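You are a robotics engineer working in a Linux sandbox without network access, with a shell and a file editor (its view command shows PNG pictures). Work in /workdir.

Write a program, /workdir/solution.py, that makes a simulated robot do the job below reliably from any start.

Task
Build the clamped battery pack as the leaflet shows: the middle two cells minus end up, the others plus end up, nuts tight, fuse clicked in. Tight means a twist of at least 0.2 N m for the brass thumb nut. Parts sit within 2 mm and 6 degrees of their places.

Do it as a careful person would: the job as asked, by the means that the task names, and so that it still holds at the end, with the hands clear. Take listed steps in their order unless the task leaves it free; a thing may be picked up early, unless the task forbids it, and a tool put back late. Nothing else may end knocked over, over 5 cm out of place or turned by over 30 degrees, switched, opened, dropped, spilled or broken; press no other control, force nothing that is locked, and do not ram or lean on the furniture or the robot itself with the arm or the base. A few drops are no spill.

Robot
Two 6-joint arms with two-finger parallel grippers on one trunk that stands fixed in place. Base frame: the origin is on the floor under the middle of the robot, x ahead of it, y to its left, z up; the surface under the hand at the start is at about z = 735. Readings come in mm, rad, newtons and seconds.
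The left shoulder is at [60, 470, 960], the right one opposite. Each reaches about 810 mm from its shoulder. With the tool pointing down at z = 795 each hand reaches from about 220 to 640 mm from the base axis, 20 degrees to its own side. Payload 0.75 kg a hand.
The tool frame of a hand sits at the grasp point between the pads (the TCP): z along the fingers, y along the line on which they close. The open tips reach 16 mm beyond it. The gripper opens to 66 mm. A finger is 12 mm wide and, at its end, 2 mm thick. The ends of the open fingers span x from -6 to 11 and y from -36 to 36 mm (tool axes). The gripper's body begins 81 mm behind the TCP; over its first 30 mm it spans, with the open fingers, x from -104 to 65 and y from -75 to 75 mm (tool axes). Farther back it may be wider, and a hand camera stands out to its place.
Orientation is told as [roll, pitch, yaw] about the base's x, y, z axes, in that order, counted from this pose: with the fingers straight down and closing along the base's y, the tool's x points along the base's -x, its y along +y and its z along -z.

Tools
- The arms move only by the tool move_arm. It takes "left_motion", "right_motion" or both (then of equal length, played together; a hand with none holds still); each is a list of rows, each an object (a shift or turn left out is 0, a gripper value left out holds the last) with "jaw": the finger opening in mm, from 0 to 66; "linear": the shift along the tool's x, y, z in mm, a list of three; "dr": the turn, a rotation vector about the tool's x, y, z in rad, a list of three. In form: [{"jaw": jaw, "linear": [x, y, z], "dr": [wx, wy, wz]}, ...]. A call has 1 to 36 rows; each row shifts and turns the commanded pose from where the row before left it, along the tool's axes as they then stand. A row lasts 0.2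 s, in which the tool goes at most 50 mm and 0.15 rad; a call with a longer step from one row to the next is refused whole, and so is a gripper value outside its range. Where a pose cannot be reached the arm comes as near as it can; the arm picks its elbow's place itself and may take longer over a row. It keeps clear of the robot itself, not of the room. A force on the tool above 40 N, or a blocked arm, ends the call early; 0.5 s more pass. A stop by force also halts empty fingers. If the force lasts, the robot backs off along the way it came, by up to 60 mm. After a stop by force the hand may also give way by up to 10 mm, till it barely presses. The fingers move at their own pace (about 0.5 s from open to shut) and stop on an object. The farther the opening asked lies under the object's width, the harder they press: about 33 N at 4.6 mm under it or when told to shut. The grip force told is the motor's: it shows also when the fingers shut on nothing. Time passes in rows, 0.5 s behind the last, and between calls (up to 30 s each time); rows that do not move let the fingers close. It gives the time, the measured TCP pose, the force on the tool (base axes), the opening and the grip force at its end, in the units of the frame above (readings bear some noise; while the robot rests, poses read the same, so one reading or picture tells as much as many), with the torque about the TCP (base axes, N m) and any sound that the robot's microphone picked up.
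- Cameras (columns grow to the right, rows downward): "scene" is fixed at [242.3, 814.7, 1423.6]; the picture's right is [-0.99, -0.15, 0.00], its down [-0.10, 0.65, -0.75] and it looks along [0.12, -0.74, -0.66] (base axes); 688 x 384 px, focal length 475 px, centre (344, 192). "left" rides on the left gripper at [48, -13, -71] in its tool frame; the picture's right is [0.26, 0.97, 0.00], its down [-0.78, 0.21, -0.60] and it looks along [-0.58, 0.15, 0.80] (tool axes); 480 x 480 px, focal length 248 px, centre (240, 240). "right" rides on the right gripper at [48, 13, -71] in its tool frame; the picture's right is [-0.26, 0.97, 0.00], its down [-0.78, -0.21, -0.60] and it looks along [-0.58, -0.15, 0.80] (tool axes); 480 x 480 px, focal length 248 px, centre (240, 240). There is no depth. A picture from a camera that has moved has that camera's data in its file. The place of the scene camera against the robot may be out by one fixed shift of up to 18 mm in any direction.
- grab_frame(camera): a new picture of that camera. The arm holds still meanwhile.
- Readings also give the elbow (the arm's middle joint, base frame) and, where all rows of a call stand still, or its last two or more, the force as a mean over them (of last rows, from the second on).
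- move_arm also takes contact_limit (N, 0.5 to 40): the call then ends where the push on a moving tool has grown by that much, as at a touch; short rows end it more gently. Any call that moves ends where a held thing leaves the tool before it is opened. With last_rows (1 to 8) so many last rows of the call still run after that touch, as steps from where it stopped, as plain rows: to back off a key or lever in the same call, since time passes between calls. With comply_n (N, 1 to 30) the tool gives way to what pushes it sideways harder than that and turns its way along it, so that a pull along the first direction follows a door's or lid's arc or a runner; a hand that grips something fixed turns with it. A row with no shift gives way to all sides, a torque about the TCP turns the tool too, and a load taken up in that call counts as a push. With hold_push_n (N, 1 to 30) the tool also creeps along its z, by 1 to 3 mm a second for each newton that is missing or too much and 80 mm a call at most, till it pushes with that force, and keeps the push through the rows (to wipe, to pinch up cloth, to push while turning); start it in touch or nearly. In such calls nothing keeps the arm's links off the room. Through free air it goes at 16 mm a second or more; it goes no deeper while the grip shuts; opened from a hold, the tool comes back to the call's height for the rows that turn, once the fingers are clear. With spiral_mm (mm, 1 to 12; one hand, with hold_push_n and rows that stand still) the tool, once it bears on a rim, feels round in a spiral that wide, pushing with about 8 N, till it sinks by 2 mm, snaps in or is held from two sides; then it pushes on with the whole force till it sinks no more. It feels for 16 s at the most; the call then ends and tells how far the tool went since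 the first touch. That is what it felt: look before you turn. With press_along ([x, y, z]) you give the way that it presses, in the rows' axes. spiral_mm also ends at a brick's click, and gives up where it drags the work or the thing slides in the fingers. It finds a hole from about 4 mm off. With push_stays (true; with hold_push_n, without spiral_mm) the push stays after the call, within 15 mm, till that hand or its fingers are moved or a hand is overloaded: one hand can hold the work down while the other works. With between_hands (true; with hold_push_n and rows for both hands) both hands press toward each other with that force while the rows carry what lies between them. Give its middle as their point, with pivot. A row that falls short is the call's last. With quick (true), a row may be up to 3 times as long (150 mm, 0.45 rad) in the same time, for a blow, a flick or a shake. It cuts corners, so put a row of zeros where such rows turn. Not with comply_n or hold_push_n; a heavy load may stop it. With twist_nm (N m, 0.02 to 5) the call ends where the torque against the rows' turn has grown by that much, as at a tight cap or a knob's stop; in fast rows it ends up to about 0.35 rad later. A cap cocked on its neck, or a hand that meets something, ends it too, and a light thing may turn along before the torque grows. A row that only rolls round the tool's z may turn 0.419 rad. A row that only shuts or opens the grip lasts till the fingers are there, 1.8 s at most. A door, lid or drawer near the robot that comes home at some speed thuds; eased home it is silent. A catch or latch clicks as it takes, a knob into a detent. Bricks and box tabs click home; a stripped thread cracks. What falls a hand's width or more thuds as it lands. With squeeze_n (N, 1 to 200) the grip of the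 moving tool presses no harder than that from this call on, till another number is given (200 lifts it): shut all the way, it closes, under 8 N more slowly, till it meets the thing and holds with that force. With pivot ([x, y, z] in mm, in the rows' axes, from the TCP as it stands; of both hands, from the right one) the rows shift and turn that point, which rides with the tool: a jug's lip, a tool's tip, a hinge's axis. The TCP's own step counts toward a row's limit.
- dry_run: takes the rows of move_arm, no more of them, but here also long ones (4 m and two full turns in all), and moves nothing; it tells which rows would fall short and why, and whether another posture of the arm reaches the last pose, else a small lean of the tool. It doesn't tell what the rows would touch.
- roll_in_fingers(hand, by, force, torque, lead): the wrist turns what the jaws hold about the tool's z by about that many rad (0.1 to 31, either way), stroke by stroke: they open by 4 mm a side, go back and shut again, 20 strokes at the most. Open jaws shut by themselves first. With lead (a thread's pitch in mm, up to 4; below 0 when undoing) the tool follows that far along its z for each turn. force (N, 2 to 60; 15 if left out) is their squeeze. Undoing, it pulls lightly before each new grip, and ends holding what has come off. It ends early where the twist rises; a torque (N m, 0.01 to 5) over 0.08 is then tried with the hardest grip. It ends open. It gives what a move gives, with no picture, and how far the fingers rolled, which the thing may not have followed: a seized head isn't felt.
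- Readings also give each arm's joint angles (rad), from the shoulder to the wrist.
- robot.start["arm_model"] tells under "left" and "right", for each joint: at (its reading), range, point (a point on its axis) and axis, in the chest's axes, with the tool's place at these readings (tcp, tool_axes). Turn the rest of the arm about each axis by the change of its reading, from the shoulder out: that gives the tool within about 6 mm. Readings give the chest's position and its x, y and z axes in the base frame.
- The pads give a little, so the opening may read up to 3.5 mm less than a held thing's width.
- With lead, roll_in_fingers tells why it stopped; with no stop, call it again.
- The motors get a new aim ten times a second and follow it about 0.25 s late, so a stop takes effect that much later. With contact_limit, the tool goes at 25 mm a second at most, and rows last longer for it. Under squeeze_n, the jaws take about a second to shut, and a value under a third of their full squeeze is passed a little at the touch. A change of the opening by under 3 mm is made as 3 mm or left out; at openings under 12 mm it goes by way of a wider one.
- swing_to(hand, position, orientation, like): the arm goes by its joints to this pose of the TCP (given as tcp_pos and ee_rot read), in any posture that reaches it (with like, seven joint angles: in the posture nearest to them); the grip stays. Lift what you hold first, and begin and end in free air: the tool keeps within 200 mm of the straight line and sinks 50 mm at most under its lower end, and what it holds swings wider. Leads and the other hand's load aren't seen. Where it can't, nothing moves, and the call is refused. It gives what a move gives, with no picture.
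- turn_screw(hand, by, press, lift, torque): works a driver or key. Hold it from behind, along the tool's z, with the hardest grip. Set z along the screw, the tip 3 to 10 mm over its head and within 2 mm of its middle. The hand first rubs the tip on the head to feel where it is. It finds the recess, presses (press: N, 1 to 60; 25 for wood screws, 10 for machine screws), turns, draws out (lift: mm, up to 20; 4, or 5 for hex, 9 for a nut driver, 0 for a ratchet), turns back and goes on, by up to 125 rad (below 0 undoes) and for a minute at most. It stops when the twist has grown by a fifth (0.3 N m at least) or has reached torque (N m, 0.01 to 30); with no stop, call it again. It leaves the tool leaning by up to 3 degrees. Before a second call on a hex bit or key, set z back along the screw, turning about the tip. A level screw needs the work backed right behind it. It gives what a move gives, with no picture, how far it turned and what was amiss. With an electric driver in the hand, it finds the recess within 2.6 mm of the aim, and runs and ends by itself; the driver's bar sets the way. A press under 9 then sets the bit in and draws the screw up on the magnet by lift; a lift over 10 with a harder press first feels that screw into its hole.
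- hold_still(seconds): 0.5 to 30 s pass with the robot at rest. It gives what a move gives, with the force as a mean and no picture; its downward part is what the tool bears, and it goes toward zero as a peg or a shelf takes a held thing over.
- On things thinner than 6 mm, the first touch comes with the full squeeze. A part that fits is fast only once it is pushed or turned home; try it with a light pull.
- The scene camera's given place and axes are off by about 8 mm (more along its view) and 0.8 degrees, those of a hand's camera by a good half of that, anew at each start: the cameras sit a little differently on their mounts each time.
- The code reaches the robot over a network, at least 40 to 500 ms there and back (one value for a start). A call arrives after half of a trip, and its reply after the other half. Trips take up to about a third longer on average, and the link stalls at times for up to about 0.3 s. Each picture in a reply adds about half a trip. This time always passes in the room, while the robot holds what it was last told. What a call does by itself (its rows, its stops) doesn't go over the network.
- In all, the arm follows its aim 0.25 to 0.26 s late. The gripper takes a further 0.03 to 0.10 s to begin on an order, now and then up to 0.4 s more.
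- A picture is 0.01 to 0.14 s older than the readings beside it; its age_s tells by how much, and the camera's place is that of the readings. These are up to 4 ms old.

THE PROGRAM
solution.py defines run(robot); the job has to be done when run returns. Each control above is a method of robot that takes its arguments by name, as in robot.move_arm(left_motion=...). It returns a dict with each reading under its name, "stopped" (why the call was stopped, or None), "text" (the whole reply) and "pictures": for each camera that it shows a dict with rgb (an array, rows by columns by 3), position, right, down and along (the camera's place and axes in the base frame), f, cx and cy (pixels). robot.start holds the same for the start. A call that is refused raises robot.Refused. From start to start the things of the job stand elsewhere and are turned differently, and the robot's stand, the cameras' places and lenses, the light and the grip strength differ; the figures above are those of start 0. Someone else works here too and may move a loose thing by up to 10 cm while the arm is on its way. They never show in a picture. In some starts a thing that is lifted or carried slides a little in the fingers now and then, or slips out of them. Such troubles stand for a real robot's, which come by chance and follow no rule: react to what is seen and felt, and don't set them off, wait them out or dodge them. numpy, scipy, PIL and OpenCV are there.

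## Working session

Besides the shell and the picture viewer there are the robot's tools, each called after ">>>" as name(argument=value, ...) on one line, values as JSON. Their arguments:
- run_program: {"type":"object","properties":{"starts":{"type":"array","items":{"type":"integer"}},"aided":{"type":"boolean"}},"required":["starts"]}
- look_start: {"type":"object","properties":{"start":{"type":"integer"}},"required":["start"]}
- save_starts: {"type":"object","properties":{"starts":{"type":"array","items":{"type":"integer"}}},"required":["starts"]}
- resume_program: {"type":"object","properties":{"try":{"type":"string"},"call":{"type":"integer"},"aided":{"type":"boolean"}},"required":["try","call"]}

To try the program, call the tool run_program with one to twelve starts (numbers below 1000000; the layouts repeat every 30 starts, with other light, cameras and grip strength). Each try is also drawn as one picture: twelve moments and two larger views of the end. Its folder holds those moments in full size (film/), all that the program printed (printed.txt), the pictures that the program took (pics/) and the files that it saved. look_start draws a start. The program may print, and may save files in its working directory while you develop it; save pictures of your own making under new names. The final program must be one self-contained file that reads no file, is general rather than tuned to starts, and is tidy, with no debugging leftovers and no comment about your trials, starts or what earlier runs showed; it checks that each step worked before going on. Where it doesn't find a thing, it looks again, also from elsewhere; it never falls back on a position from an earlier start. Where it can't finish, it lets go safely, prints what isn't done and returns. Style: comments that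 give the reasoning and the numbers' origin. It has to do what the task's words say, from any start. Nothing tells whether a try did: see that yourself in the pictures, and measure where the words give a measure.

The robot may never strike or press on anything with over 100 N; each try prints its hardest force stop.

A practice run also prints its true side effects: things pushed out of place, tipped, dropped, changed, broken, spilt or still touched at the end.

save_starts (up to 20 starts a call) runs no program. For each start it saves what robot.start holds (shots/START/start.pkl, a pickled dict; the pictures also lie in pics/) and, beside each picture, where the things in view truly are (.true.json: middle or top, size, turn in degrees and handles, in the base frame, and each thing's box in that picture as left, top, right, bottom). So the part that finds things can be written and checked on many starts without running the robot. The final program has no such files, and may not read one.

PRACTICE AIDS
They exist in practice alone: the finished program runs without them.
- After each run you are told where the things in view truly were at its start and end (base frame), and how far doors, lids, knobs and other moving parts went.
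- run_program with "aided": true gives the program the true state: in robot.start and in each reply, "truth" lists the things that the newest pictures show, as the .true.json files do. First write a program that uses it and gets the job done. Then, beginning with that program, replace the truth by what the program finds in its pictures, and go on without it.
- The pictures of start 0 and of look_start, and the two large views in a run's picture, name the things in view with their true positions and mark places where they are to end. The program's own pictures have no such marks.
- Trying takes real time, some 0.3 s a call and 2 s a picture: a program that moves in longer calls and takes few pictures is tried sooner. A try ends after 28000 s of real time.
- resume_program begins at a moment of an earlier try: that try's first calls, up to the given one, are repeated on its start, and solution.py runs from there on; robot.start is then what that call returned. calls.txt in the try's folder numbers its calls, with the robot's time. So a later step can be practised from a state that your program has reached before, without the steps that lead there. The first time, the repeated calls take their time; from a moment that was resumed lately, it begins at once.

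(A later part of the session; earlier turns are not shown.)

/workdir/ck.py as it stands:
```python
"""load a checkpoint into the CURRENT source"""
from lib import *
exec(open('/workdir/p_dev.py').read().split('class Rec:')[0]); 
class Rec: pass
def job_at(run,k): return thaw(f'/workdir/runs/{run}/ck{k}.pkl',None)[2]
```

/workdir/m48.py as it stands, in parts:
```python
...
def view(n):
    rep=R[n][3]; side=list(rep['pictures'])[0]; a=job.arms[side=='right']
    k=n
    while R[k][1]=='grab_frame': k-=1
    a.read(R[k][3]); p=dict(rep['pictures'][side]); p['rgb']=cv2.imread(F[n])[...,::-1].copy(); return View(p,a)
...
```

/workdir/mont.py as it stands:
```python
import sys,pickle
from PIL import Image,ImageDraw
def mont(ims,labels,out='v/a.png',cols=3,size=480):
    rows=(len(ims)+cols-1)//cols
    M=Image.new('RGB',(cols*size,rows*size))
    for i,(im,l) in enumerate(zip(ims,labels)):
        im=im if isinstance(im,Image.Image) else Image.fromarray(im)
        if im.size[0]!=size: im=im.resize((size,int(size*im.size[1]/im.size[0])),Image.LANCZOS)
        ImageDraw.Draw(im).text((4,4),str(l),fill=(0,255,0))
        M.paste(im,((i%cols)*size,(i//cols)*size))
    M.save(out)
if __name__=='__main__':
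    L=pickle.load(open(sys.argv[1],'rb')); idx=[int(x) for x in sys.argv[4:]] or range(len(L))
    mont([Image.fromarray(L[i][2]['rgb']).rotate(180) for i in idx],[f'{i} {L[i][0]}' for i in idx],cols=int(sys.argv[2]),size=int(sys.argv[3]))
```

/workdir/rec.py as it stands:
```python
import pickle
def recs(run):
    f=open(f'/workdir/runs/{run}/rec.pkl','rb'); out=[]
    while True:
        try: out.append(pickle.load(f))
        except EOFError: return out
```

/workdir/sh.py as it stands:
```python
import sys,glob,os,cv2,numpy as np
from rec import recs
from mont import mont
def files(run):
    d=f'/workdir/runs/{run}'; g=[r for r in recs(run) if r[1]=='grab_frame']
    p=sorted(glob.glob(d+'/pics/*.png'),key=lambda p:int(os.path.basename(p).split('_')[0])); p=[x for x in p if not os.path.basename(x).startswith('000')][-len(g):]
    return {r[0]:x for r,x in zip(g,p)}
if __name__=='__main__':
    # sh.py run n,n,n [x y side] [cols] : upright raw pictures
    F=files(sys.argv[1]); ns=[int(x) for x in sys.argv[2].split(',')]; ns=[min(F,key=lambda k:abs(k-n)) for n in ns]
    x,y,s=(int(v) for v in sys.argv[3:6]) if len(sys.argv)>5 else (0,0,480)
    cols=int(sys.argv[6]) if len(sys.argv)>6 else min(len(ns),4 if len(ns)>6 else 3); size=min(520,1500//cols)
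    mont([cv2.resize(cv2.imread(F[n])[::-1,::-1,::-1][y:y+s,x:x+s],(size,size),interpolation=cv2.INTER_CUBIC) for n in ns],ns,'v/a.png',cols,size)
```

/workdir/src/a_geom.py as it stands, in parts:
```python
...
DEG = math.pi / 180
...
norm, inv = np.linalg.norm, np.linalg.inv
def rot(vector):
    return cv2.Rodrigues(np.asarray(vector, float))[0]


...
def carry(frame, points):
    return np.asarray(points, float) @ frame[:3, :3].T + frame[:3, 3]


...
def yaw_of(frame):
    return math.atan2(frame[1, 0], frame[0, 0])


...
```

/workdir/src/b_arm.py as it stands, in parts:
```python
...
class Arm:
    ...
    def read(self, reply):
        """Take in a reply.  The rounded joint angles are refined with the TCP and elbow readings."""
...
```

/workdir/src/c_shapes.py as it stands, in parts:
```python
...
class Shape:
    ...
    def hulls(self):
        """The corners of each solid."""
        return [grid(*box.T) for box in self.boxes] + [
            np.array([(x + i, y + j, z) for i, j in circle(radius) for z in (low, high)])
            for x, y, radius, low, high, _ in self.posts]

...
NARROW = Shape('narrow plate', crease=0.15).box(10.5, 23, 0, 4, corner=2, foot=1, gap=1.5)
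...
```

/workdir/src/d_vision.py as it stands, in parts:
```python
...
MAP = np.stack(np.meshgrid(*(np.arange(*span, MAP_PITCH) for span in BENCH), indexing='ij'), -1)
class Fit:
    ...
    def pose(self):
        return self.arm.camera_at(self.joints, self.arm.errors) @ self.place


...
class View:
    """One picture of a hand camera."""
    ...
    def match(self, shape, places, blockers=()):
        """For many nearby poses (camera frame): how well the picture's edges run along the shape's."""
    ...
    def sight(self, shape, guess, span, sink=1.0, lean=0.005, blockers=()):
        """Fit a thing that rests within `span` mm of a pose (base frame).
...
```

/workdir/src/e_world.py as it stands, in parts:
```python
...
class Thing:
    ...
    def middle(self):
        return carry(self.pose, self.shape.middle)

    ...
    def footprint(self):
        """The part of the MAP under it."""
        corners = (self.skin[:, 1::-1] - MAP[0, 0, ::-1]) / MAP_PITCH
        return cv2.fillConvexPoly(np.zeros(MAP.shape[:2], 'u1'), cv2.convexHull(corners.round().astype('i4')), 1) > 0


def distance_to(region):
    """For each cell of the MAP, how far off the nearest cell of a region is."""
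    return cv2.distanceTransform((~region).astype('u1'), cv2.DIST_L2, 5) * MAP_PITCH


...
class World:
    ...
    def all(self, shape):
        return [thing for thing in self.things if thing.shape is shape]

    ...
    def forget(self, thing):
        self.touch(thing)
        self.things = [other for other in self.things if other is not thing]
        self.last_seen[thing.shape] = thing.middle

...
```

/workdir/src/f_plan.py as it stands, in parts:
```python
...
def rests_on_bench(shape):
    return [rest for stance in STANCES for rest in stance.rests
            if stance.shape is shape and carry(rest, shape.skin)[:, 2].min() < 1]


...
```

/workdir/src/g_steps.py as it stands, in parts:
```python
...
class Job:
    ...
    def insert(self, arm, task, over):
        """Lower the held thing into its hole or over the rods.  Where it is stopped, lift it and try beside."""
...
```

View /workdir/v/a.png

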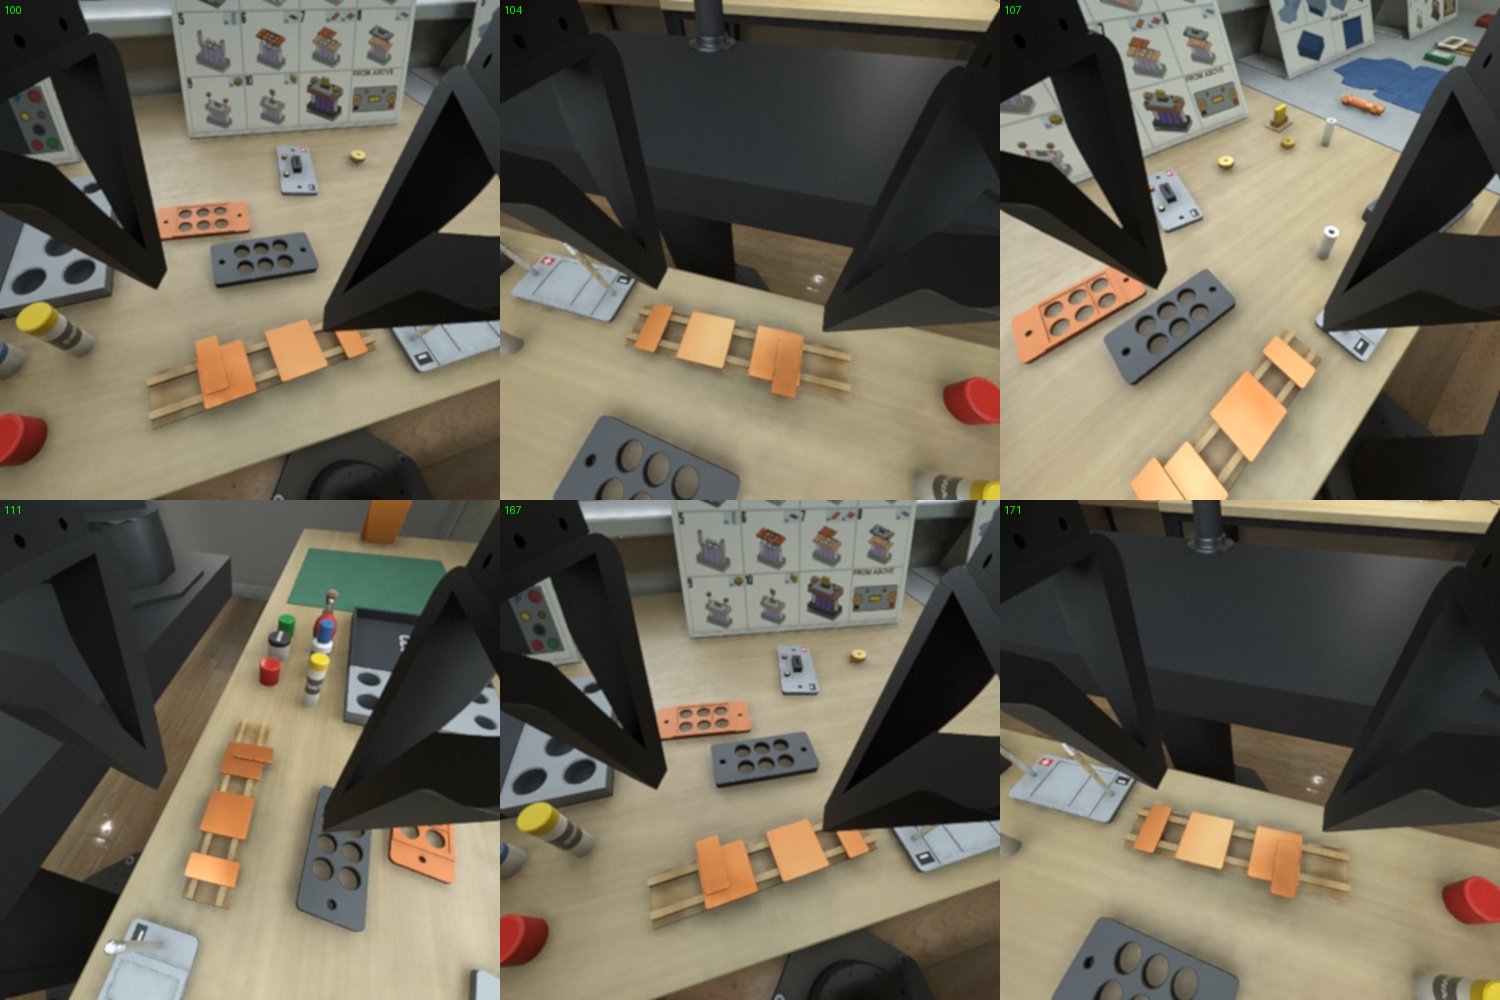

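```bash
cd /workdir; cat src/a_geom.py; cat src/b_arm.py; cat lib.py; cat m71.py
```

```text
import contextlib
import copy
import functools
import math

import cv2
import numpy as np
from scipy.spatial import ConvexHull
from scipy.spatial.transform import Rotation

# ---------------------------------------------------------------------------
# Geometry.  Lengths are in mm, angles in rad, poses are 4 x 4 matrices.
# ---------------------------------------------------------------------------
DEG = math.pi / 180
X, Y, Z = np.eye(3)
TABLE = 735.0                              # height of the bench, from the task
BENCH = (200, 760), (-440, 640)            # the stretch of it, in x and y, that is searched
POINT_DOWN = np.diag([-1.0, 1.0, -1.0])    # the tool's axes at roll = pitch = yaw = 0
norm, inv = np.linalg.norm, np.linalg.inv


def rot(vector):
    return cv2.Rodrigues(np.asarray(vector, float))[0]


def rotvec(matrix):
    return Rotation.from_matrix(matrix[..., :3, :3]).as_rotvec()


def pose(place=(0, 0, 0), axes=np.eye(3)):
    """A pose, or an array of them where place or axes have leading axes."""
    out = np.zeros(np.broadcast_shapes(np.shape(place)[:-1], axes.shape[:-2]) + (4, 4))
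    out[..., :3, :3], out[..., :3, 3], out[..., 3, 3] = axes, place, 1
    return out


def flat(x, y, z=0.0, yaw=0.0):
    """Pose of a thing that stands level."""
    return pose((x, y, z), rot(Z * yaw))


def carry(frame, points):
    return np.asarray(points, float) @ frame[:3, :3].T + frame[:3, 3]


def step(six):
    """Pose of a shift (first three numbers) and a turn (last three)."""
    return pose(six[:3], rot(six[3:]))


def unstep(frame):
    return np.concatenate([frame[..., :3, 3], rotvec(frame)], -1)


def yaw_of(frame):
    return math.atan2(frame[1, 0], frame[0, 0])


def wrap(angle):
    return (angle + math.pi) % (2 * math.pi) - math.pi


def unit(vector):
    return vector / np.maximum(norm(vector, axis=-1, keepdims=True), 1e-9)


def grid(*axes):
    """All combinations of the values, one to a row."""
    return np.stack(np.meshgrid(*axes, indexing='ij'), -1).reshape(-1, len(axes)).astype(float)


def angle_between(a, b):
    return math.acos(np.clip(unit(a) @ unit(b), -1, 1))


def between(a, b, share):
    """The pose that lies this share of the way from a to b."""
    return a @ step(unstep(inv(a) @ b) * share)


def spread(shift, turn):
    """Information matrix of a pose known to these standard deviations (one or three each)."""
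    return np.diag(1 / np.r_[np.broadcast_to(shift, 3), np.broadcast_to(turn, 3)] ** 2)


# ---------------------------------------------------------------------------
# Arms.  Link lengths and joint ranges are those of robot.start["arm_model"].
# The "hand" frame has the tool's axes, with its origin midway between the
# very ends of the fingertips, because those are what has to be placed.
# ---------------------------------------------------------------------------
UPPER_ARM, ELBOW_OFFSET, FOREARM, WRIST_TO_TCP = 300.0, 60.0, 300.0, 199.8
LINK_TO_TOOL = np.array([[0, 0, 1], [0, 1, 0], [-1, 0, 0.0]])
JOINT_LOW = np.array([-3.0, -1.75, 0.36, -1.6, 0.25, -2.85])   # elbow bent, wrist not straight
JOINT_HIGH = np.array([3.0, 1.205, 3.0, 1.6, 2.1, 2.85])
STIFFNESS = np.array([150, 265, 400, 63, 100, 10.4])         # N m for each rad that a joint trails its command
TCP_TO_HAND = pose((3.3, 0, 15.7))
WIDEST = 66.0
# What the readings leave out, and about how large it is: six joint offsets, the shoulder's
# shift, the roll axis' shift, and the camera's turn about the fingertips.
ERROR_SPREAD = np.array([0.01, 0.02, 0.02, 0.04, 0.04, 0.04, 3, 3, 3, 0.5, 0.5, 0.004, 0.004, 0.004])


def about(axis, angle):
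    """Rotations about one coordinate axis, for an array of angles."""
    out = np.zeros(np.shape(angle) + (3, 3))
    i, j = (axis + 1) % 3, (axis + 2) % 3
    out[..., axis, axis] = 1
    out[..., i, i] = out[..., j, j] = np.cos(angle)
    out[..., j, i] = np.sin(angle)
    out[..., i, j] = -np.sin(angle)
    return out


def shoulder(sign):
    return np.array([60.0, 470.0 * sign, 960.0])


def tcp_pose(place, angles):
    return pose(place, Rotation.from_euler('xyz', angles).as_matrix() @ POINT_DOWN)


def forward(joints, sign):
    """TCP poses and elbow places for joint angles (any leading axes)."""
    q = np.moveaxis(joints, -1, 0)
    axes = about(2, -sign * q[0]) @ about(1, q[1])
    elbow = shoulder(sign) + axes @ [ELBOW_OFFSET, 0, UPPER_ARM]
    axes = axes @ about(1, q[2] - math.pi / 2)
    wrist = elbow + axes[..., 0] * FOREARM
    axes = axes @ about(0, -sign * q[3]) @ about(1, q[4]) @ about(0, -sign * q[5])
    return pose(wrist + axes[..., 0] * WRIST_TO_TCP, axes @ LINK_TO_TOOL), elbow


def inverse(tcp, sign, bend=1):
    """Elbow-up joint angles for TCP poses, with the wrist bent down (1) or up (-1).  Out of reach, the elbow is straight."""
    wrist = tcp[..., :3, 3] - WRIST_TO_TCP * tcp[..., :3, 2] - shoulder(sign)
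    bearing = np.arctan2(wrist[..., 1], wrist[..., 0])
    span, upper = norm(wrist, axis=-1), math.hypot(UPPER_ARM, ELBOW_OFFSET)
    kink = math.atan2(ELBOW_OFFSET, UPPER_ARM)
    rise = np.arccos(np.clip((upper ** 2 + span ** 2 - FOREARM ** 2) / (2 * upper * span), -1, 1))
    crook = np.arccos(np.clip((span ** 2 - upper ** 2 - FOREARM ** 2) / (2 * upper * FOREARM), -1, 1))
    lift, fold = np.arccos(wrist[..., 2] / span) - rise - kink, crook + kink
    forearm = about(2, bearing) @ about(1, lift + fold - math.pi / 2)
    rest = np.swapaxes(forearm, -1, -2) @ tcp[..., :3, :3] @ LINK_TO_TOOL.T
    return np.stack([-sign * bearing, lift, fold,
                     -sign * np.arctan2(bend * rest[..., 1, 0], -bend * rest[..., 2, 0]),
                     bend * np.arccos(np.clip(rest[..., 0, 0], -1, 1)),
                     -sign * np.arctan2(bend * rest[..., 0, 1], bend * rest[..., 0, 2])], -1)


def jacobian(function, values, nudge=1e-6):
    middle = function(values)
    return middle, np.array([function(values + e) - middle for e in np.eye(len(values)) * nudge]).T / nudge


class Trouble(Exception):
    """A step did not go as planned."""


class Lost(Trouble):
    """A part was looked for all over the bench, in vain."""


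class Arm:
    """One arm: where its hand truly is, and moves that allow for the joints' friction."""

    def __init__(self, robot, side):
        self.robot, self.side, self.sign = robot, side, 1 if side == 'left' else -1
        self.errors = np.zeros(len(ERROR_SPREAD))
        self.mount = None            # the camera's pose in the hand frame
        self.wood = np.zeros(3)      # the bench's colour in that camera
        self.held = None             # the thing in the fingers
        self.clasp = 0.0             # their opening when they took it
        self.command = None          # the TCP pose last commanded, None where that is not known
        self.bend = 1                # the wrist is bent down, but up (-1) while the hand holds the pack down
        self.heard = ''              # the sounds since this was last cleared
        self.read(robot.start)
        self.home = self.joints      # where it stood at the start, high over the bench

    def read(self, reply):
        """Take in a reply.  The rounded joint angles are refined with the TCP and elbow readings."""
        get = lambda name: np.array(reply[f'{self.side}_{name}'], float)
        told = get('joint angles')[[0, 1, 3, 4, 5, 6]]
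        tcp = tcp_pose(get('tcp_pos'), get('ee_rot'))

        def misfit(joints):
            at, elbow = forward(joints, self.sign)
            off = unstep(inv(tcp) @ at)
            return np.r_[off[:3] / 0.1, (elbow - get('elbow')) / 0.1, off[3:] / 7e-4, (joints - told) / 7e-4]

        off, slope = jacobian(misfit, told)
        self.joints = told - np.linalg.lstsq(slope, off, rcond=None)[0]
        self.jaw, self.force, self.torque = float(get('gripper_width')), get('ft_force'), get('wrist_torque')
        self.text, self.heard = reply['text'], self.heard + str(reply.get('heard') or '')

    def hand_at(self, joints, errors=None):
        errors = self.errors if errors is None else errors
        tcp = forward(joints + errors[:6], self.sign)[0]
        return pose(errors[6:9]) @ tcp @ pose((*errors[9:11], 0)) @ TCP_TO_HAND

    def camera_at(self, joints, errors):
        return self.hand_at(joints, errors) @ pose(axes=rot(errors[11:])) @ self.mount

    def joints_for(self, hands):
        tcp = pose(-self.errors[6:9]) @ hands @ inv(pose((*self.errors[9:11], 0)) @ TCP_TO_HAND)
        return inverse(tcp, self.sign, self.bend) - self.errors[:6]

    def reaches(self, hands, margin=0.0):
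        joints = self.joints_for(hands) * (1, 1, 1, 1, self.bend, 1)
        return ((joints > JOINT_LOW + margin) & (joints < JOINT_HIGH - margin)).all(-1)

    @property
    def hand(self):
        return self.hand_at(self.joints)

    def lag(self, joints, way):
        """How far each joint rests from its command after moving the given way (-1 to 1).

        Measured in free air: a sag under gravity, and a friction band that at
        the shoulder grows with the wrist's distance from it.
        """
        tcp = forward(joints, self.sign)[0]
        out = norm((tcp[:3, 3] - WRIST_TO_TCP * tcp[:3, 2] - shoulder(self.sign))[:2])
        sag = np.array([0, 0.054 * out - 0.5, 8.5, 0, -0.8, 0])
        band = np.array([2.4, 0.026 * out + 9.5, 9.0, 2.2, 4.5, 3.0])
        return (sag - band * way) / 1000

    def jump(self, joints):
        """Swing to these joint angles, which also makes the commanded pose known."""
        tcp = forward(joints, self.sign)[0]
        place, turn = tcp[:3, 3].round(1), Rotation.from_matrix(tcp[:3, :3] @ POINT_DOWN).as_euler('xyz').round(3)
        try:
            self.read(self.robot.swing_to(hand=self.side, position=place.tolist(), orientation=turn.tolist(),
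                                          like=np.insert(joints, 2, 0).tolist()))
            self.command = tcp_pose(place, turn)
        except self.robot.Refused:       # the reading is then the best guess at it
            self.command = forward(self.joints, self.sign)[0]

    def play(self, commands, jaw=None, **options):
        """Command these joint angles row by row.  Tells whether all rows ran."""
        if self.command is None:
            self.jump(self.joints - self.lag(self.joints, 0))      # this leaves the arm where it is
        rows = []
        for tcp in forward(np.array(commands), self.sign)[0]:
            move = unstep(inv(self.command) @ tcp)
            roll = norm(move[:3]) < 0.2 and norm(move[3:5]) < 3e-4 and abs(move[5]) > 0.1
            for left in range(int(max(norm(move[:3]) / 48, norm(move[3:]) / (0.41 if roll else 0.145))) + 1, 0, -1):   # row limits
                # The robot takes rows to 0.1 mm and 0.1 mrad; summing just those keeps the command exact.
                move = unstep(inv(self.command) @ tcp) / left
                move = np.r_[move[:3].round(1), move[3:].round(4)] * (np.eye(6)[5] if roll else 1)
                self.command = self.command @ step(move)
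                rows.append({'linear': move[:3].tolist(), 'dr': move[3:].tolist()})
        if jaw is not None:
            rows[0]['jaw'] = float(jaw)
        for first in range(0, len(rows), 36):
            reply = self.robot.move_arm(**{f'{self.side}_motion': rows[first:first + 36]}, **options)
            self.read(reply)
            if reply['stopped']:
                self.command = None
                raise Trouble(f'the {self.side} arm {reply["stopped"]}')
            if self.held and not self.holds():
                raise Trouble(f'the {self.held.shape.name} has slipped out of the fingers')
            if 'out of reach' in self.text or 'would meet' in self.text:
                self.command = None
                return False
        return True

    def holds(self):
        """Whether the fingers, which are told to shut, still stand as far apart as when they took their load."""
        return self.held is not None and self.jaw > self.clasp - 3

    def follow(self, path, **options):
        """Go through these joint angles, each commanded with the lag that its way there brings."""
        path = np.vstack([self.joints, path])
        # Under a milliradian or so a joint does better to stay where it is stuck.
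        ways = np.tanh(np.diff(path, axis=0) * min(len(path) - 1, 6) / 1e-3)
        commands = [q - self.lag(q, way) for q, way in zip(path[1:], ways)]
        # A first row takes up most of the friction, or the lighter joints would set off before the shoulder.
        return self.play([path[0] - self.lag(path[0], 0.7 * ways[0])] + commands, **options)

    def straight(self, start, end, pace):
        """Joint angles along a straight move of the hand, by `pace` mm a row."""
        move = unstep(inv(start) @ end)
        count = int(max(norm(move[:3]) / pace, norm(move[3:]) / 0.1)) + 1
        return self.joints_for(np.array([between(start, end, (i + 1) / count) for i in range(count)]))

    def line(self, hand, pace=10.0, **options):
        return self.follow(self.straight(self.hand, hand, pace), **options)

    def land(self, hand, aside, tall, back=Z * 7, tries=4):
        """Come to rest within `aside` mm of a pose sideways and `tall` mm in height.

        The joints stick about a millimetre off, anew each time, so a poor landing is simply done again.
        """
        aim = hand
        for attempt in range(tries):
            above = pose(back) @ aim
            self.follow(np.vstack([self.straight(self.hand, above, 10), self.straight(above, aim, 4)]))
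            off = self.hand[:3, 3] - hand[:3, 3]
            if norm(off[:2]) < aside * (1 + attempt / 8) and abs(off[2]) < tall * (1 + attempt / 8):
                return True
            aim = pose(-np.clip(off, -3, 3) / (attempt + 2)) @ aim       # allow for the mean miss so far
        return False

    def push(self, rest, force, rows=6):
        """Change over to pushing with a force (base axes), where the hand is held up at the joint angles `rest`.

        A command straight ahead would bend the soft arm and drag the work sideways, so each joint is given its own torque.
        """
        give = force @ jacobian(lambda joints: self.hand_at(joints)[:3, 3], rest)[1] / 1000 / STIFFNESS
        command = rest + give - self.lag(rest, np.tanh(give / 0.005))
        start = rest if self.command is None else inverse(self.command, self.sign, self.bend)
        self.play(np.linspace(start, command, rows + 1)[1:])

    def settle(self):
        """Command every joint to the middle of its friction band, where the jitter of the motors' aim cannot move it."""
        self.push(self.joints, np.zeros(3), 2)

    def roll(self, angle):
        """Roll the wrist alone, clockwise as seen from above, and come to rest."""
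        angles = np.r_[np.linspace(0, angle, int(abs(angle) / 0.4) + 2)[1:], angle, angle]
        self.play(inverse(self.command, self.sign) - self.sign * angles[:, None] * np.eye(6)[5])

    def twist(self, angle, push, piece, enough):
        """Push down and roll clockwise by an angle, piece by piece, till `enough` says so of the twist that is read.

        Gives the angle turned.
        """
        rest, jaw, count = self.joints, self.jaw, math.ceil(angle / piece)
        self.push(rest, -Z * push, 3)
        for _ in range(count):
            self.roll(angle / count)
            # Where one pad slips, the hand walks round the other; far off the axis, the reading is no twist of the thing's.
            walk = norm(np.diff(forward(np.array([rest, self.joints]), self.sign)[0][:, :3, 3], axis=0))
            if walk > 5.5 or self.jaw < jaw - 1.5 or enough(self.torque[2]):
                break
        turned = self.sign * (rest - self.joints)[5]
        self.settle()       # else the hand would drop as the fingers open
        return turned

    def grip(self, jaw):
        reply = self.robot.move_arm(**{f'{self.side}_motion': [{'jaw': float(jaw)}]})
        self.read(reply)
        if reply['stopped']:
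            self.command = None
import glob,pickle,sys,time
exec(compile(''.join(open(p).read() for p in sorted(glob.glob('/workdir/src/[a-y]_*.py'))),'/workdir/solution.py','exec'))
from mont import mont
from scipy.spatial import cKDTree
np.set_printoptions(suppress=True,linewidth=200)
class Fake:
    start=None
def fake_arm(side):
    a=Arm.__new__(Arm); a.side=side; a.sign=1 if side=='left' else -1; a.errors=np.zeros(14); a.mount=None; a.held=None; return a
def mkview(a,d):
    a.joints=d['q']; a.jaw=d['jaw']; return View(d['pic'],a)
def draw(v,items,size=480,crop=True,col=(0,255,0)):
    uv=np.vstack([v.outline(sh,T)[1] for sh,T in items]+[np.zeros((0,2))])
    if crop and len(uv):
        lo,hi=uv.min(0)-10,uv.max(0)+10; side=(hi-lo).max(); lo=(lo+hi-side)/2
    else: lo,side=np.zeros(2),480
    M=np.array([[-1,0,lo[0]+side],[0,-1,lo[1]+side]])*(size/side); im=cv2.warpAffine(v.rgb,M,(size,size),flags=cv2.INTER_CUBIC)
    for p in uv@M[:,:2].T+M[:,2]: cv2.circle(im,tuple((p*16).astype(int)),12 if crop else 6,col,-1,cv2.LINE_AA,4)
    return im
SHP={'pack base':BASE,'lower cell frame':LOWER,'upper cell frame':UPPER,'terminal plate':TERMINAL,'narrow copper plate':NARROW,'wide copper plate':WIDE,'pack cell':CELL,'spacer sleeve':SLEEVE,'brass thumb nut':NUT}
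def truths(D):
    S={}
    for d in D:
        for t in d.get('truth') or []:
            if t['name'] in SHP: S[t['name'],tuple(t['centre'])]=(SHP[t['name']],flat(*t['centre'][:2],t['foot_top_z'][0],t['yaw']*DEG))
    return list(S.values())
class Stay:
    def __init__(s,sh,p): s.shape,s.pose,s.fits=sh,p,[]
def load010(st):
    D=pickle.load(open(f'/workdir/runs/010_start{st}/log.pkl','rb'))[:-1]; M=pickle.load(open('/workdir/mounts010.pkl','rb'))
    A=[fake_arm(s) for s in('left','right')]
    for a in A: a.mount=M[st,a.side]
    return A,[mkview(A[d['side']=='right'],d) for d in D if d['tag']=='view'],truths(D)
def setwood(A,V):
    for a in A:
        W=[]
        for v in V:
            if v.arm is a:
                c=carry(inv(v.camera),grid(np.arange(280,620,10),np.arange(0,350,10),[735])); uv=v.pixels(c); u=(uv[v.shows(uv)&(c[:,2]>10)]+.5).astype(int); W.append(v.smooth[u[:,1],u[:,0]])
        a.wood=np.median(np.log(np.vstack(W)+4),0).astype('f4')
BYNAME={s.name:s for s in COUNTS}
def world010(st):
    A,V,T=load010(st); e,th=pickle.load(open(f'/workdir/v/w{st}.pkl','rb')); W=World(A); W.things=[Thing(BYNAME[n],p) for n,p in th]
    for a,x in zip(A,e): a.errors=x
    setwood(A,V); P=np.array([W.all(sh)[0].pose[:2,3] for sh in SLABS]); Q=np.array([[p[:2,3] for s,p in T if s is sh][0] for sh in SLABS])
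    p,q=P-P.mean(0),Q-Q.mean(0); a=math.atan2((q[:,0]*p[:,1]-q[:,1]*p[:,0]).sum(),(p*q).sum()); M=flat(*P.mean(0),0,a)@flat(*-Q.mean(0))
    return A,V,[(s,M@p) for s,p in T],W
def measure(make,d,items,rounds=4,free=None,sink=.7,lean=.004):
    """items: [view, pose(base frame), blockers]"""
    free=free or list(d)
    for _ in range(rounds):
        Hs=np.eye(len(free))*.3; gs=np.zeros(len(free)); sh=make(d); alt=[make({**d,k:d[k]+1e-5}) for k in free]; Q=[]
        for v,at,bl in items:
            f=v.sight(sh,at,3,sink,lean,bl)
            if not good(f,.65,.4): continue
            T=f.place; eye=inv(T)[:3,3]; P,uv,n,W=v.outline(sh,T,[(o,inv(v.camera)@p) for o,p in bl]); allP=sh.samples(eye)[0]; idx=cKDTree(allP).query(P)[1]; off,c=v.seek_edges(sh,uv,n,2)
            AP=[a.samples(eye)[0] for a in alt]
            if any(len(a)!=len(allP) for a in AP): continue
            res=lambda P,T:(v.pixels(carry(T,P))*n).sum(1); r0=res(P,T)
            Jp=np.array([(res(a[idx],T)-r0)/1e-5 for a in AP]).T; Jt=np.array([(res(P,T@step(e*1e-5))-r0)/1e-5 for e in np.eye(6)]).T
            w=np.sqrt(W*c**2/(c**2+25)/(1+(off/.6)**2))[:,None]; ax=np.kron(np.eye(2),f.pose[:3,:3]); Pr=ax.T@spread((9,9,sink),(lean,lean,1))@ax
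            Jp=Jp*w;Jt=Jt*w;r=off*w[:,0]; Htt=inv(Jt.T@Jt+Pr); gt=Jt.T@r-Pr@unstep(inv(at)@f.pose); B=Jp.T@Jt
            Hs+=Jp.T@Jp-B@Htt@B.T; gs+=Jp.T@r-B@Htt@gt; Q.append(f)
        for k,x in zip(free,np.linalg.solve(Hs,gs)): d[k]+=x
    print(len(Q),'share %.2f'%np.mean([f.share for f in Q]),{k:f'{d[k]:.2f}±{e:.2f}' for k,e in zip(free,np.sqrt(np.diag(inv(Hs))))}); return Q
BYNAME.update({'rods':RODS,'cell block':WELL})
def views(run):
    out={}
    for n,d in pickle.load(open(f'/workdir/v/V_{run}.pkl','rb')).items():
        a=fake_arm(d['side']); a.errors,a.mount,a.wood,a.joints,a.jaw=d['err'],d['mount'],d['wood'],d['joints'],d['jaw']
        v=out[n]=View(dict(rgb=d['rgb'],f=d['f'],cx=d['c'][0]+.5,cy=d['c'][1]+.5),a); v.held=d['held'] and (BYNAME[d['held'][0]],d['held'][1])
        v.old=[(BYNAME[s],p,[(BYNAME[o],q) for o,q in b]) for s,p,b in d['drawn'] if p is not None]
    return out
def six(T): v=unstep(T); return np.r_[v[:3],v[3:]/DEG]
import glob,re
for d in sorted(glob.glob('runs/0[2-4]*_start*')):
    try: L=open(d+'/log.txt').read().split('\n')
    except: continue
    if not L or 'STEP -2' not in L[0]: continue
    last=None;fail=[l for l in L if ' FAIL ' in l]
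    for i,l in enumerate(L):
        m=re.search(r' pick ([a-z ]+) (\[[^\]]*\])',l)
        if m: last=m.groups()
        if 'RECOVER' in l and ('left the tool' in l or 'slipped' in l):
            nxt=next((re.search(r' pick ([a-z ]+) (\[[^\]]*\]).* lean (\d+)',x).groups() for x in L[i:] if ' pick '+last[0] in x),None)
            fg=next((re.search(r'(\[[^\]]*\])',x).group(1) for x in L[max(0,i-2):i+2] if 'FORGET' in x),'')
            r=lambda s:re.sub(r'\.\d?','',s)
            print(d[5:].replace('_start','/'),last[0][:8],r(last[1]),'lost',r(fg),'->',nxt and r(nxt[1])+' l'+nxt[2],fail[0].split('FAIL')[1][:45] if fail else 'ok')
```

```bash
cd /workdir; python3 m71.py
```

```text
033/17 cell [359,-18,771] lost [395,61,883] -> [351,-59,771] l10  12 Trouble('a cell is nowhere to be seen')
034/21 narrow p [280,280,749] lost [282,276,779] -> [283,277,749] l0 ok
034/21 terminal [602,225,744] lost [570,189,808] -> [582,203,744] l0 ok
034/22 nut [496,-148,742] lost [499,-146,773] -> [497,-146,742] l0  18 Trouble('no hand can take the fuse')
034/25 upper fr [599,236,739] lost [539,170,822] -> None  11 Trouble('a upper frame is nowhere to be s
037/31 wide pla [284,87,749] lost [286,89,784] -> [287,89,749] l10 ok
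037/31 cell [336,-334,771] lost [340,-334,803] -> [337,-335,771] l0 ok
037/36 cell [364,-102,771] lost [366,-104,805] -> [366,-102,771] l18  18 Trouble('the right arm was stopped on its
037/37 nut [555,28,742] lost [555,29,771] -> [553,29,742] l26  17 Trouble('the left arm stopped in row 10 (
037/49 narrow p [337,113,749] lost [338,116,782] -> [338,115,749] l18  16 Trouble('no hand can take the nut')
037/49 wide pla [334,167,749] lost [335,165,782] -> [334,168,749] l18  16 Trouble('no hand can take the nut')
037/49 narrow p [464,29,747] lost [457,29,745] -> [329,286,749] l18  16 Trouble('no hand can take the nut')
038/33 upper fr [547,205,739] lost [314,-9,866] -> None  11 Trouble('the upper frame could not be bui
038/47 cell [310,-52,771] lost [324,-45,867] -> None  4 Trouble('the cell could not be built in')
038/56 upper fr [519,185,739] lost [451,51,842] -> [495,107,739] l0  12 IndexError('list index out of range')
038/67 wide pla [283,400,749] lost [375,234,843] -> [307,166,749] l10  12 Trouble('the pack is nowhere to be seen')
038/67 wide pla [287,401,749] lost [297,256,864] -> [316,191,819] l0  12 Trouble('the pack is nowhere to be seen')
038/67 wide pla [315,193,815] lost [309,469,985] -> None  12 Trouble('the pack is nowhere to be seen')
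038/79 base [479,-107,785] lost [478,-105,853] -> [475,-158,785] l0  18 TypeError("'NoneType' object is not subsc
039/54 terminal [556,171,744] lost [557,169,779] -> [555,169,744] l0 ok
039/62 nut [471,57,742] lost  -> None  17 Trouble('a nut does not get tight')
039/62 nut [471,57,742] lost  -> None  17 Trouble('a nut does not get tight')
039/89 upper fr [591,195,739] lost [594,194,848] -> [595,194,739] l10 ok
039/89 upper fr [595,194,739] lost [457,98,897] -> [462,110,739] l0 ok
039/90 wide pla [303,358,749] lost [319,249,825] -> [322,301,749] l0 ok
040/131 base [400,31,785] lost [401,29,818] -> [390,31,785] l0 ok
040/138 terminal [503,98,744] lost [503,96,798] -> [508,96,744] l10 ok
041/129 narrow p [304,290,749] lost [312,217,810] -> None  0 Trouble('the narrow plate could not be bui
041/142 cell [394,-178,771] lost [396,-177,805] -> [394,-178,771] l0 ok
041/150 narrow p [311,408,749] lost [375,337,799] -> [284,238,749] l0 ok
041/160 upper fr [493,227,739] lost [488,162,807] -> [498,204,739] l10 ok
```

```bash
cd /workdir; export OMP_NUM_THREADS=1 OPENBLAS_NUM_THREADS=1
cat > m72.py <<'E'
import sys
from ck import *
from rec import recs
from sh import files
def views_at(job,run,ns):
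    RR=recs(run); by={r[0]:r for r in RR}; F=files(run); V=[]
    for n in ns:
        n=min(F,key=lambda k:abs(k-n)); side=by[n][2]['camera']; arm=job.arms[side=='right']
        m=max(k for k in by if k<n and f'{side}_joint angles' in by[k][3]); arm.read(by[m][3])
        V.append(View(dict(by[n][3]['pictures'][side],rgb=cv2.imread(F[n])[...,::-1].copy()),arm))
    return V
def setup(run,k,shape,near,lost):
    job=job_at(run,k); w=job.world
    for t in w.things+w.stays: t.__dict__.setdefault('askew',False); t.__dict__.setdefault('twists',[0,0])
    for a in job.arms: a.__dict__.setdefault('heard','')
    t=min(w.all(shape),key=lambda t:norm(t.middle[:2]-near)); w.forget(t); w.last_seen[shape]=np.array(lost,float); return job
def trials_of(self,shape,views):
    trials=[]
    for host in self.things:
        if norm(host.middle[:2] - self.last_seen[shape][:2]) < 170:
            top = carry(host.pose, host.shape.hulls[0])[:, 2].max()
            spots = np.insert(MAP[distance_to(host.footprint()) < 6], 2, top, axis=1)
            for rest in rests_on_bench(shape):
                for yaw in np.arange(0, math.pi, 5 * DEG):
                    places = pose(spots, rot(Z * yaw)) @ rest
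                    scores = sum(view.match(shape, inv(view.camera) @ places) for view in views)
                    trials.append((scores.max(), places[scores.argmax()],host))
    return sorted(trials,key=lambda t:-t[0])
if __name__=='__main__':
    run='041_start129'; job=setup(run,0,NARROW,(304,290),(312,217,810)); w=job.world
    for ns in ([100,104],[100,104,107,111]):
        V=views_at(job,run,ns); t0=time.time(); T=trials_of(w,NARROW,V); print(time.time()-t0)
        for s,at,h in T[:12]:
            th=Thing(NARROW,at,True); fits=[w.sight(v,th,4) for v in V]
            print('%.2f'%(s/len(V)),at[:3,3].round(),round(yaw_of(at)/DEG),h.shape.name,[f and (round(f.share,2),round(f.shown,2),(f.pose-at)[:3,3].round().tolist()) for f in fits])
E
python3 m72.py; grep -n -E "STEP 11|SEARCH|FORGET|RECOVER|FAIL" runs/038_start33/log.txt | head; python3 sh.py 038_start33 520,524,528,532,536,540
```

```text
0.472059965133667
0.82 [312. 120. 751.] 95 narrow plate [None, None]
0.81 [312. 120. 751.] 90 narrow plate [None, None]
0.69 [312. 118. 751.] 85 narrow plate [None, None]
0.67 [312. 120. 751.] 100 narrow plate [None, None]
0.64 [402. 134. 747.] 175 lower frame [(np.float64(0.64), np.float64(1.0), [-5.0, 4.0, 9.0]), (np.float64(0.63), np.float64(1.0), [-0.0, 7.0, 14.0])]
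0.61 [308. 228. 751.] 90 wide plate [None, None]
0.59 [308. 228. 751.] 95 wide plate [None, (np.float64(1.0), np.float64(0.14), [-1.0, -0.0, -6.0])]
0.59 [310. 184. 751.] 95 wide plate [None, None]
0.59 [310. 184. 751.] 90 wide plate [None, None]
0.57 [402. 134. 747.] 0 lower frame [(np.float64(0.64), np.float64(1.0), [-5.0, 4.0, 9.0]), (np.float64(0.62), np.float64(1.16), [-0.0, 7.0, 14.0])]
0.56 [402. 134. 747.] 170 lower frame [None, (np.float64(0.58), np.float64(1.09), [-1.0, 6.0, 13.0])]
0.54 [312. 118. 751.] 80 narrow plate [None, (np.float64(1.0), np.float64(0.13), [-1.0, -1.0, -6.0])]
0.8844263553619385
0.79 [312. 118. 751.] 90 narrow plate [None, None, None, None]
0.75 [312. 118. 751.] 95 narrow plate [None, None, None, None]
0.68 [312. 118. 751.] 85 narrow plate [None, None, None, None]
0.67 [308. 228. 751.] 90 wide plate [None, None, (np.float64(1.0), np.float64(0.13), [0.0, 1.0, -6.0]), (np.float64(0.85), np.float64(1.0), [1.0, -1.0, 2.0])]
0.64 [308. 228. 751.] 95 wide plate [None, (np.float64(1.0), np.float64(0.14), [-1.0, -0.0, -6.0]), (np.float64(1.0), np.float64(0.13), [0.0, 1.0, -6.0]), (np.float64(0.87), np.float64(1.0), [1.0, -1.0, 2.0])]
0.62 [312. 120. 751.] 100 narrow plate [None, None, None, None]
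0.56 [308. 228. 751.] 85 wide plate [(np.float64(0.59), np.float64(0.86), [-1.0, 0.0, -1.0]), None, None, (np.float64(0.87), np.float64(1.0), [1.0, -1.0, 2.0])]
0.55 [310. 184. 751.] 95 wide plate [None, None, None, None]
0.55 [310. 184. 751.] 90 wide plate [None, None, None, None]
0.53 [402. 132. 747.] 175 lower frame [(np.float64(0.65), np.float64(1.0), [-4.0, 5.0, 8.0]), (np.float64(0.63), np.float64(1.0), [-0.0, 9.0, 14.0]), (np.float64(0.59), np.float64(1.0), [-3.0, 2.0, 7.0]), (np.float64(0.67), np.float64(1.0), [-1.0, -3.0, 5.0])]
0.51 [308. 228. 751.] 100 wide plate [(np.float64(1.0), np.float64(0.3), [1.0, 0.0, -6.0]), None, (np.float64(1.0), np.float64(0.65), [-3.0, -1.0, 12.0]), (np.float64(0.88), np.float64(1.0), [1.0, -1.0, 2.0])]
0.51 [402. 132. 747.] 0 lower frame [(np.float64(0.59), np.float64(0.7), [1.0, 1.0, 0.0]), (np.float64(0.62), np.float64(1.16), [-0.0, 9.0, 14.0]), (np.float64(0.59), np.float64(1.0), [-3.0, 2.0, 7.0]), (np.float64(0.68), np.float64(1.0), [-1.0, -4.0, 7.0])]
342: 499    794 STEP 11 upper frame wall 1017 cpu 93
351: 510    822  RECOVER the left arm stopped in row 29 (left hand): the held thing left the tool; the commanded po
352: 510    822  FORGET upper frame [314.2,-9.4,866.5]
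358: 528    874  FORGET upper frame [301.2,-29.2,811.4]
360: 528    874  SEARCH upper frame
361: 595   1072  RECOVER a upper frame is nowhere to be seen
367: 614   1133  FORGET upper frame [301.3,-29.9,811.5]
369: 614   1133  SEARCH upper frame
370: 681   1331  RECOVER a upper frame is nowhere to be seen
376: 700   1392  FORGET upper frame [301.3,-29.8,811.8]
```

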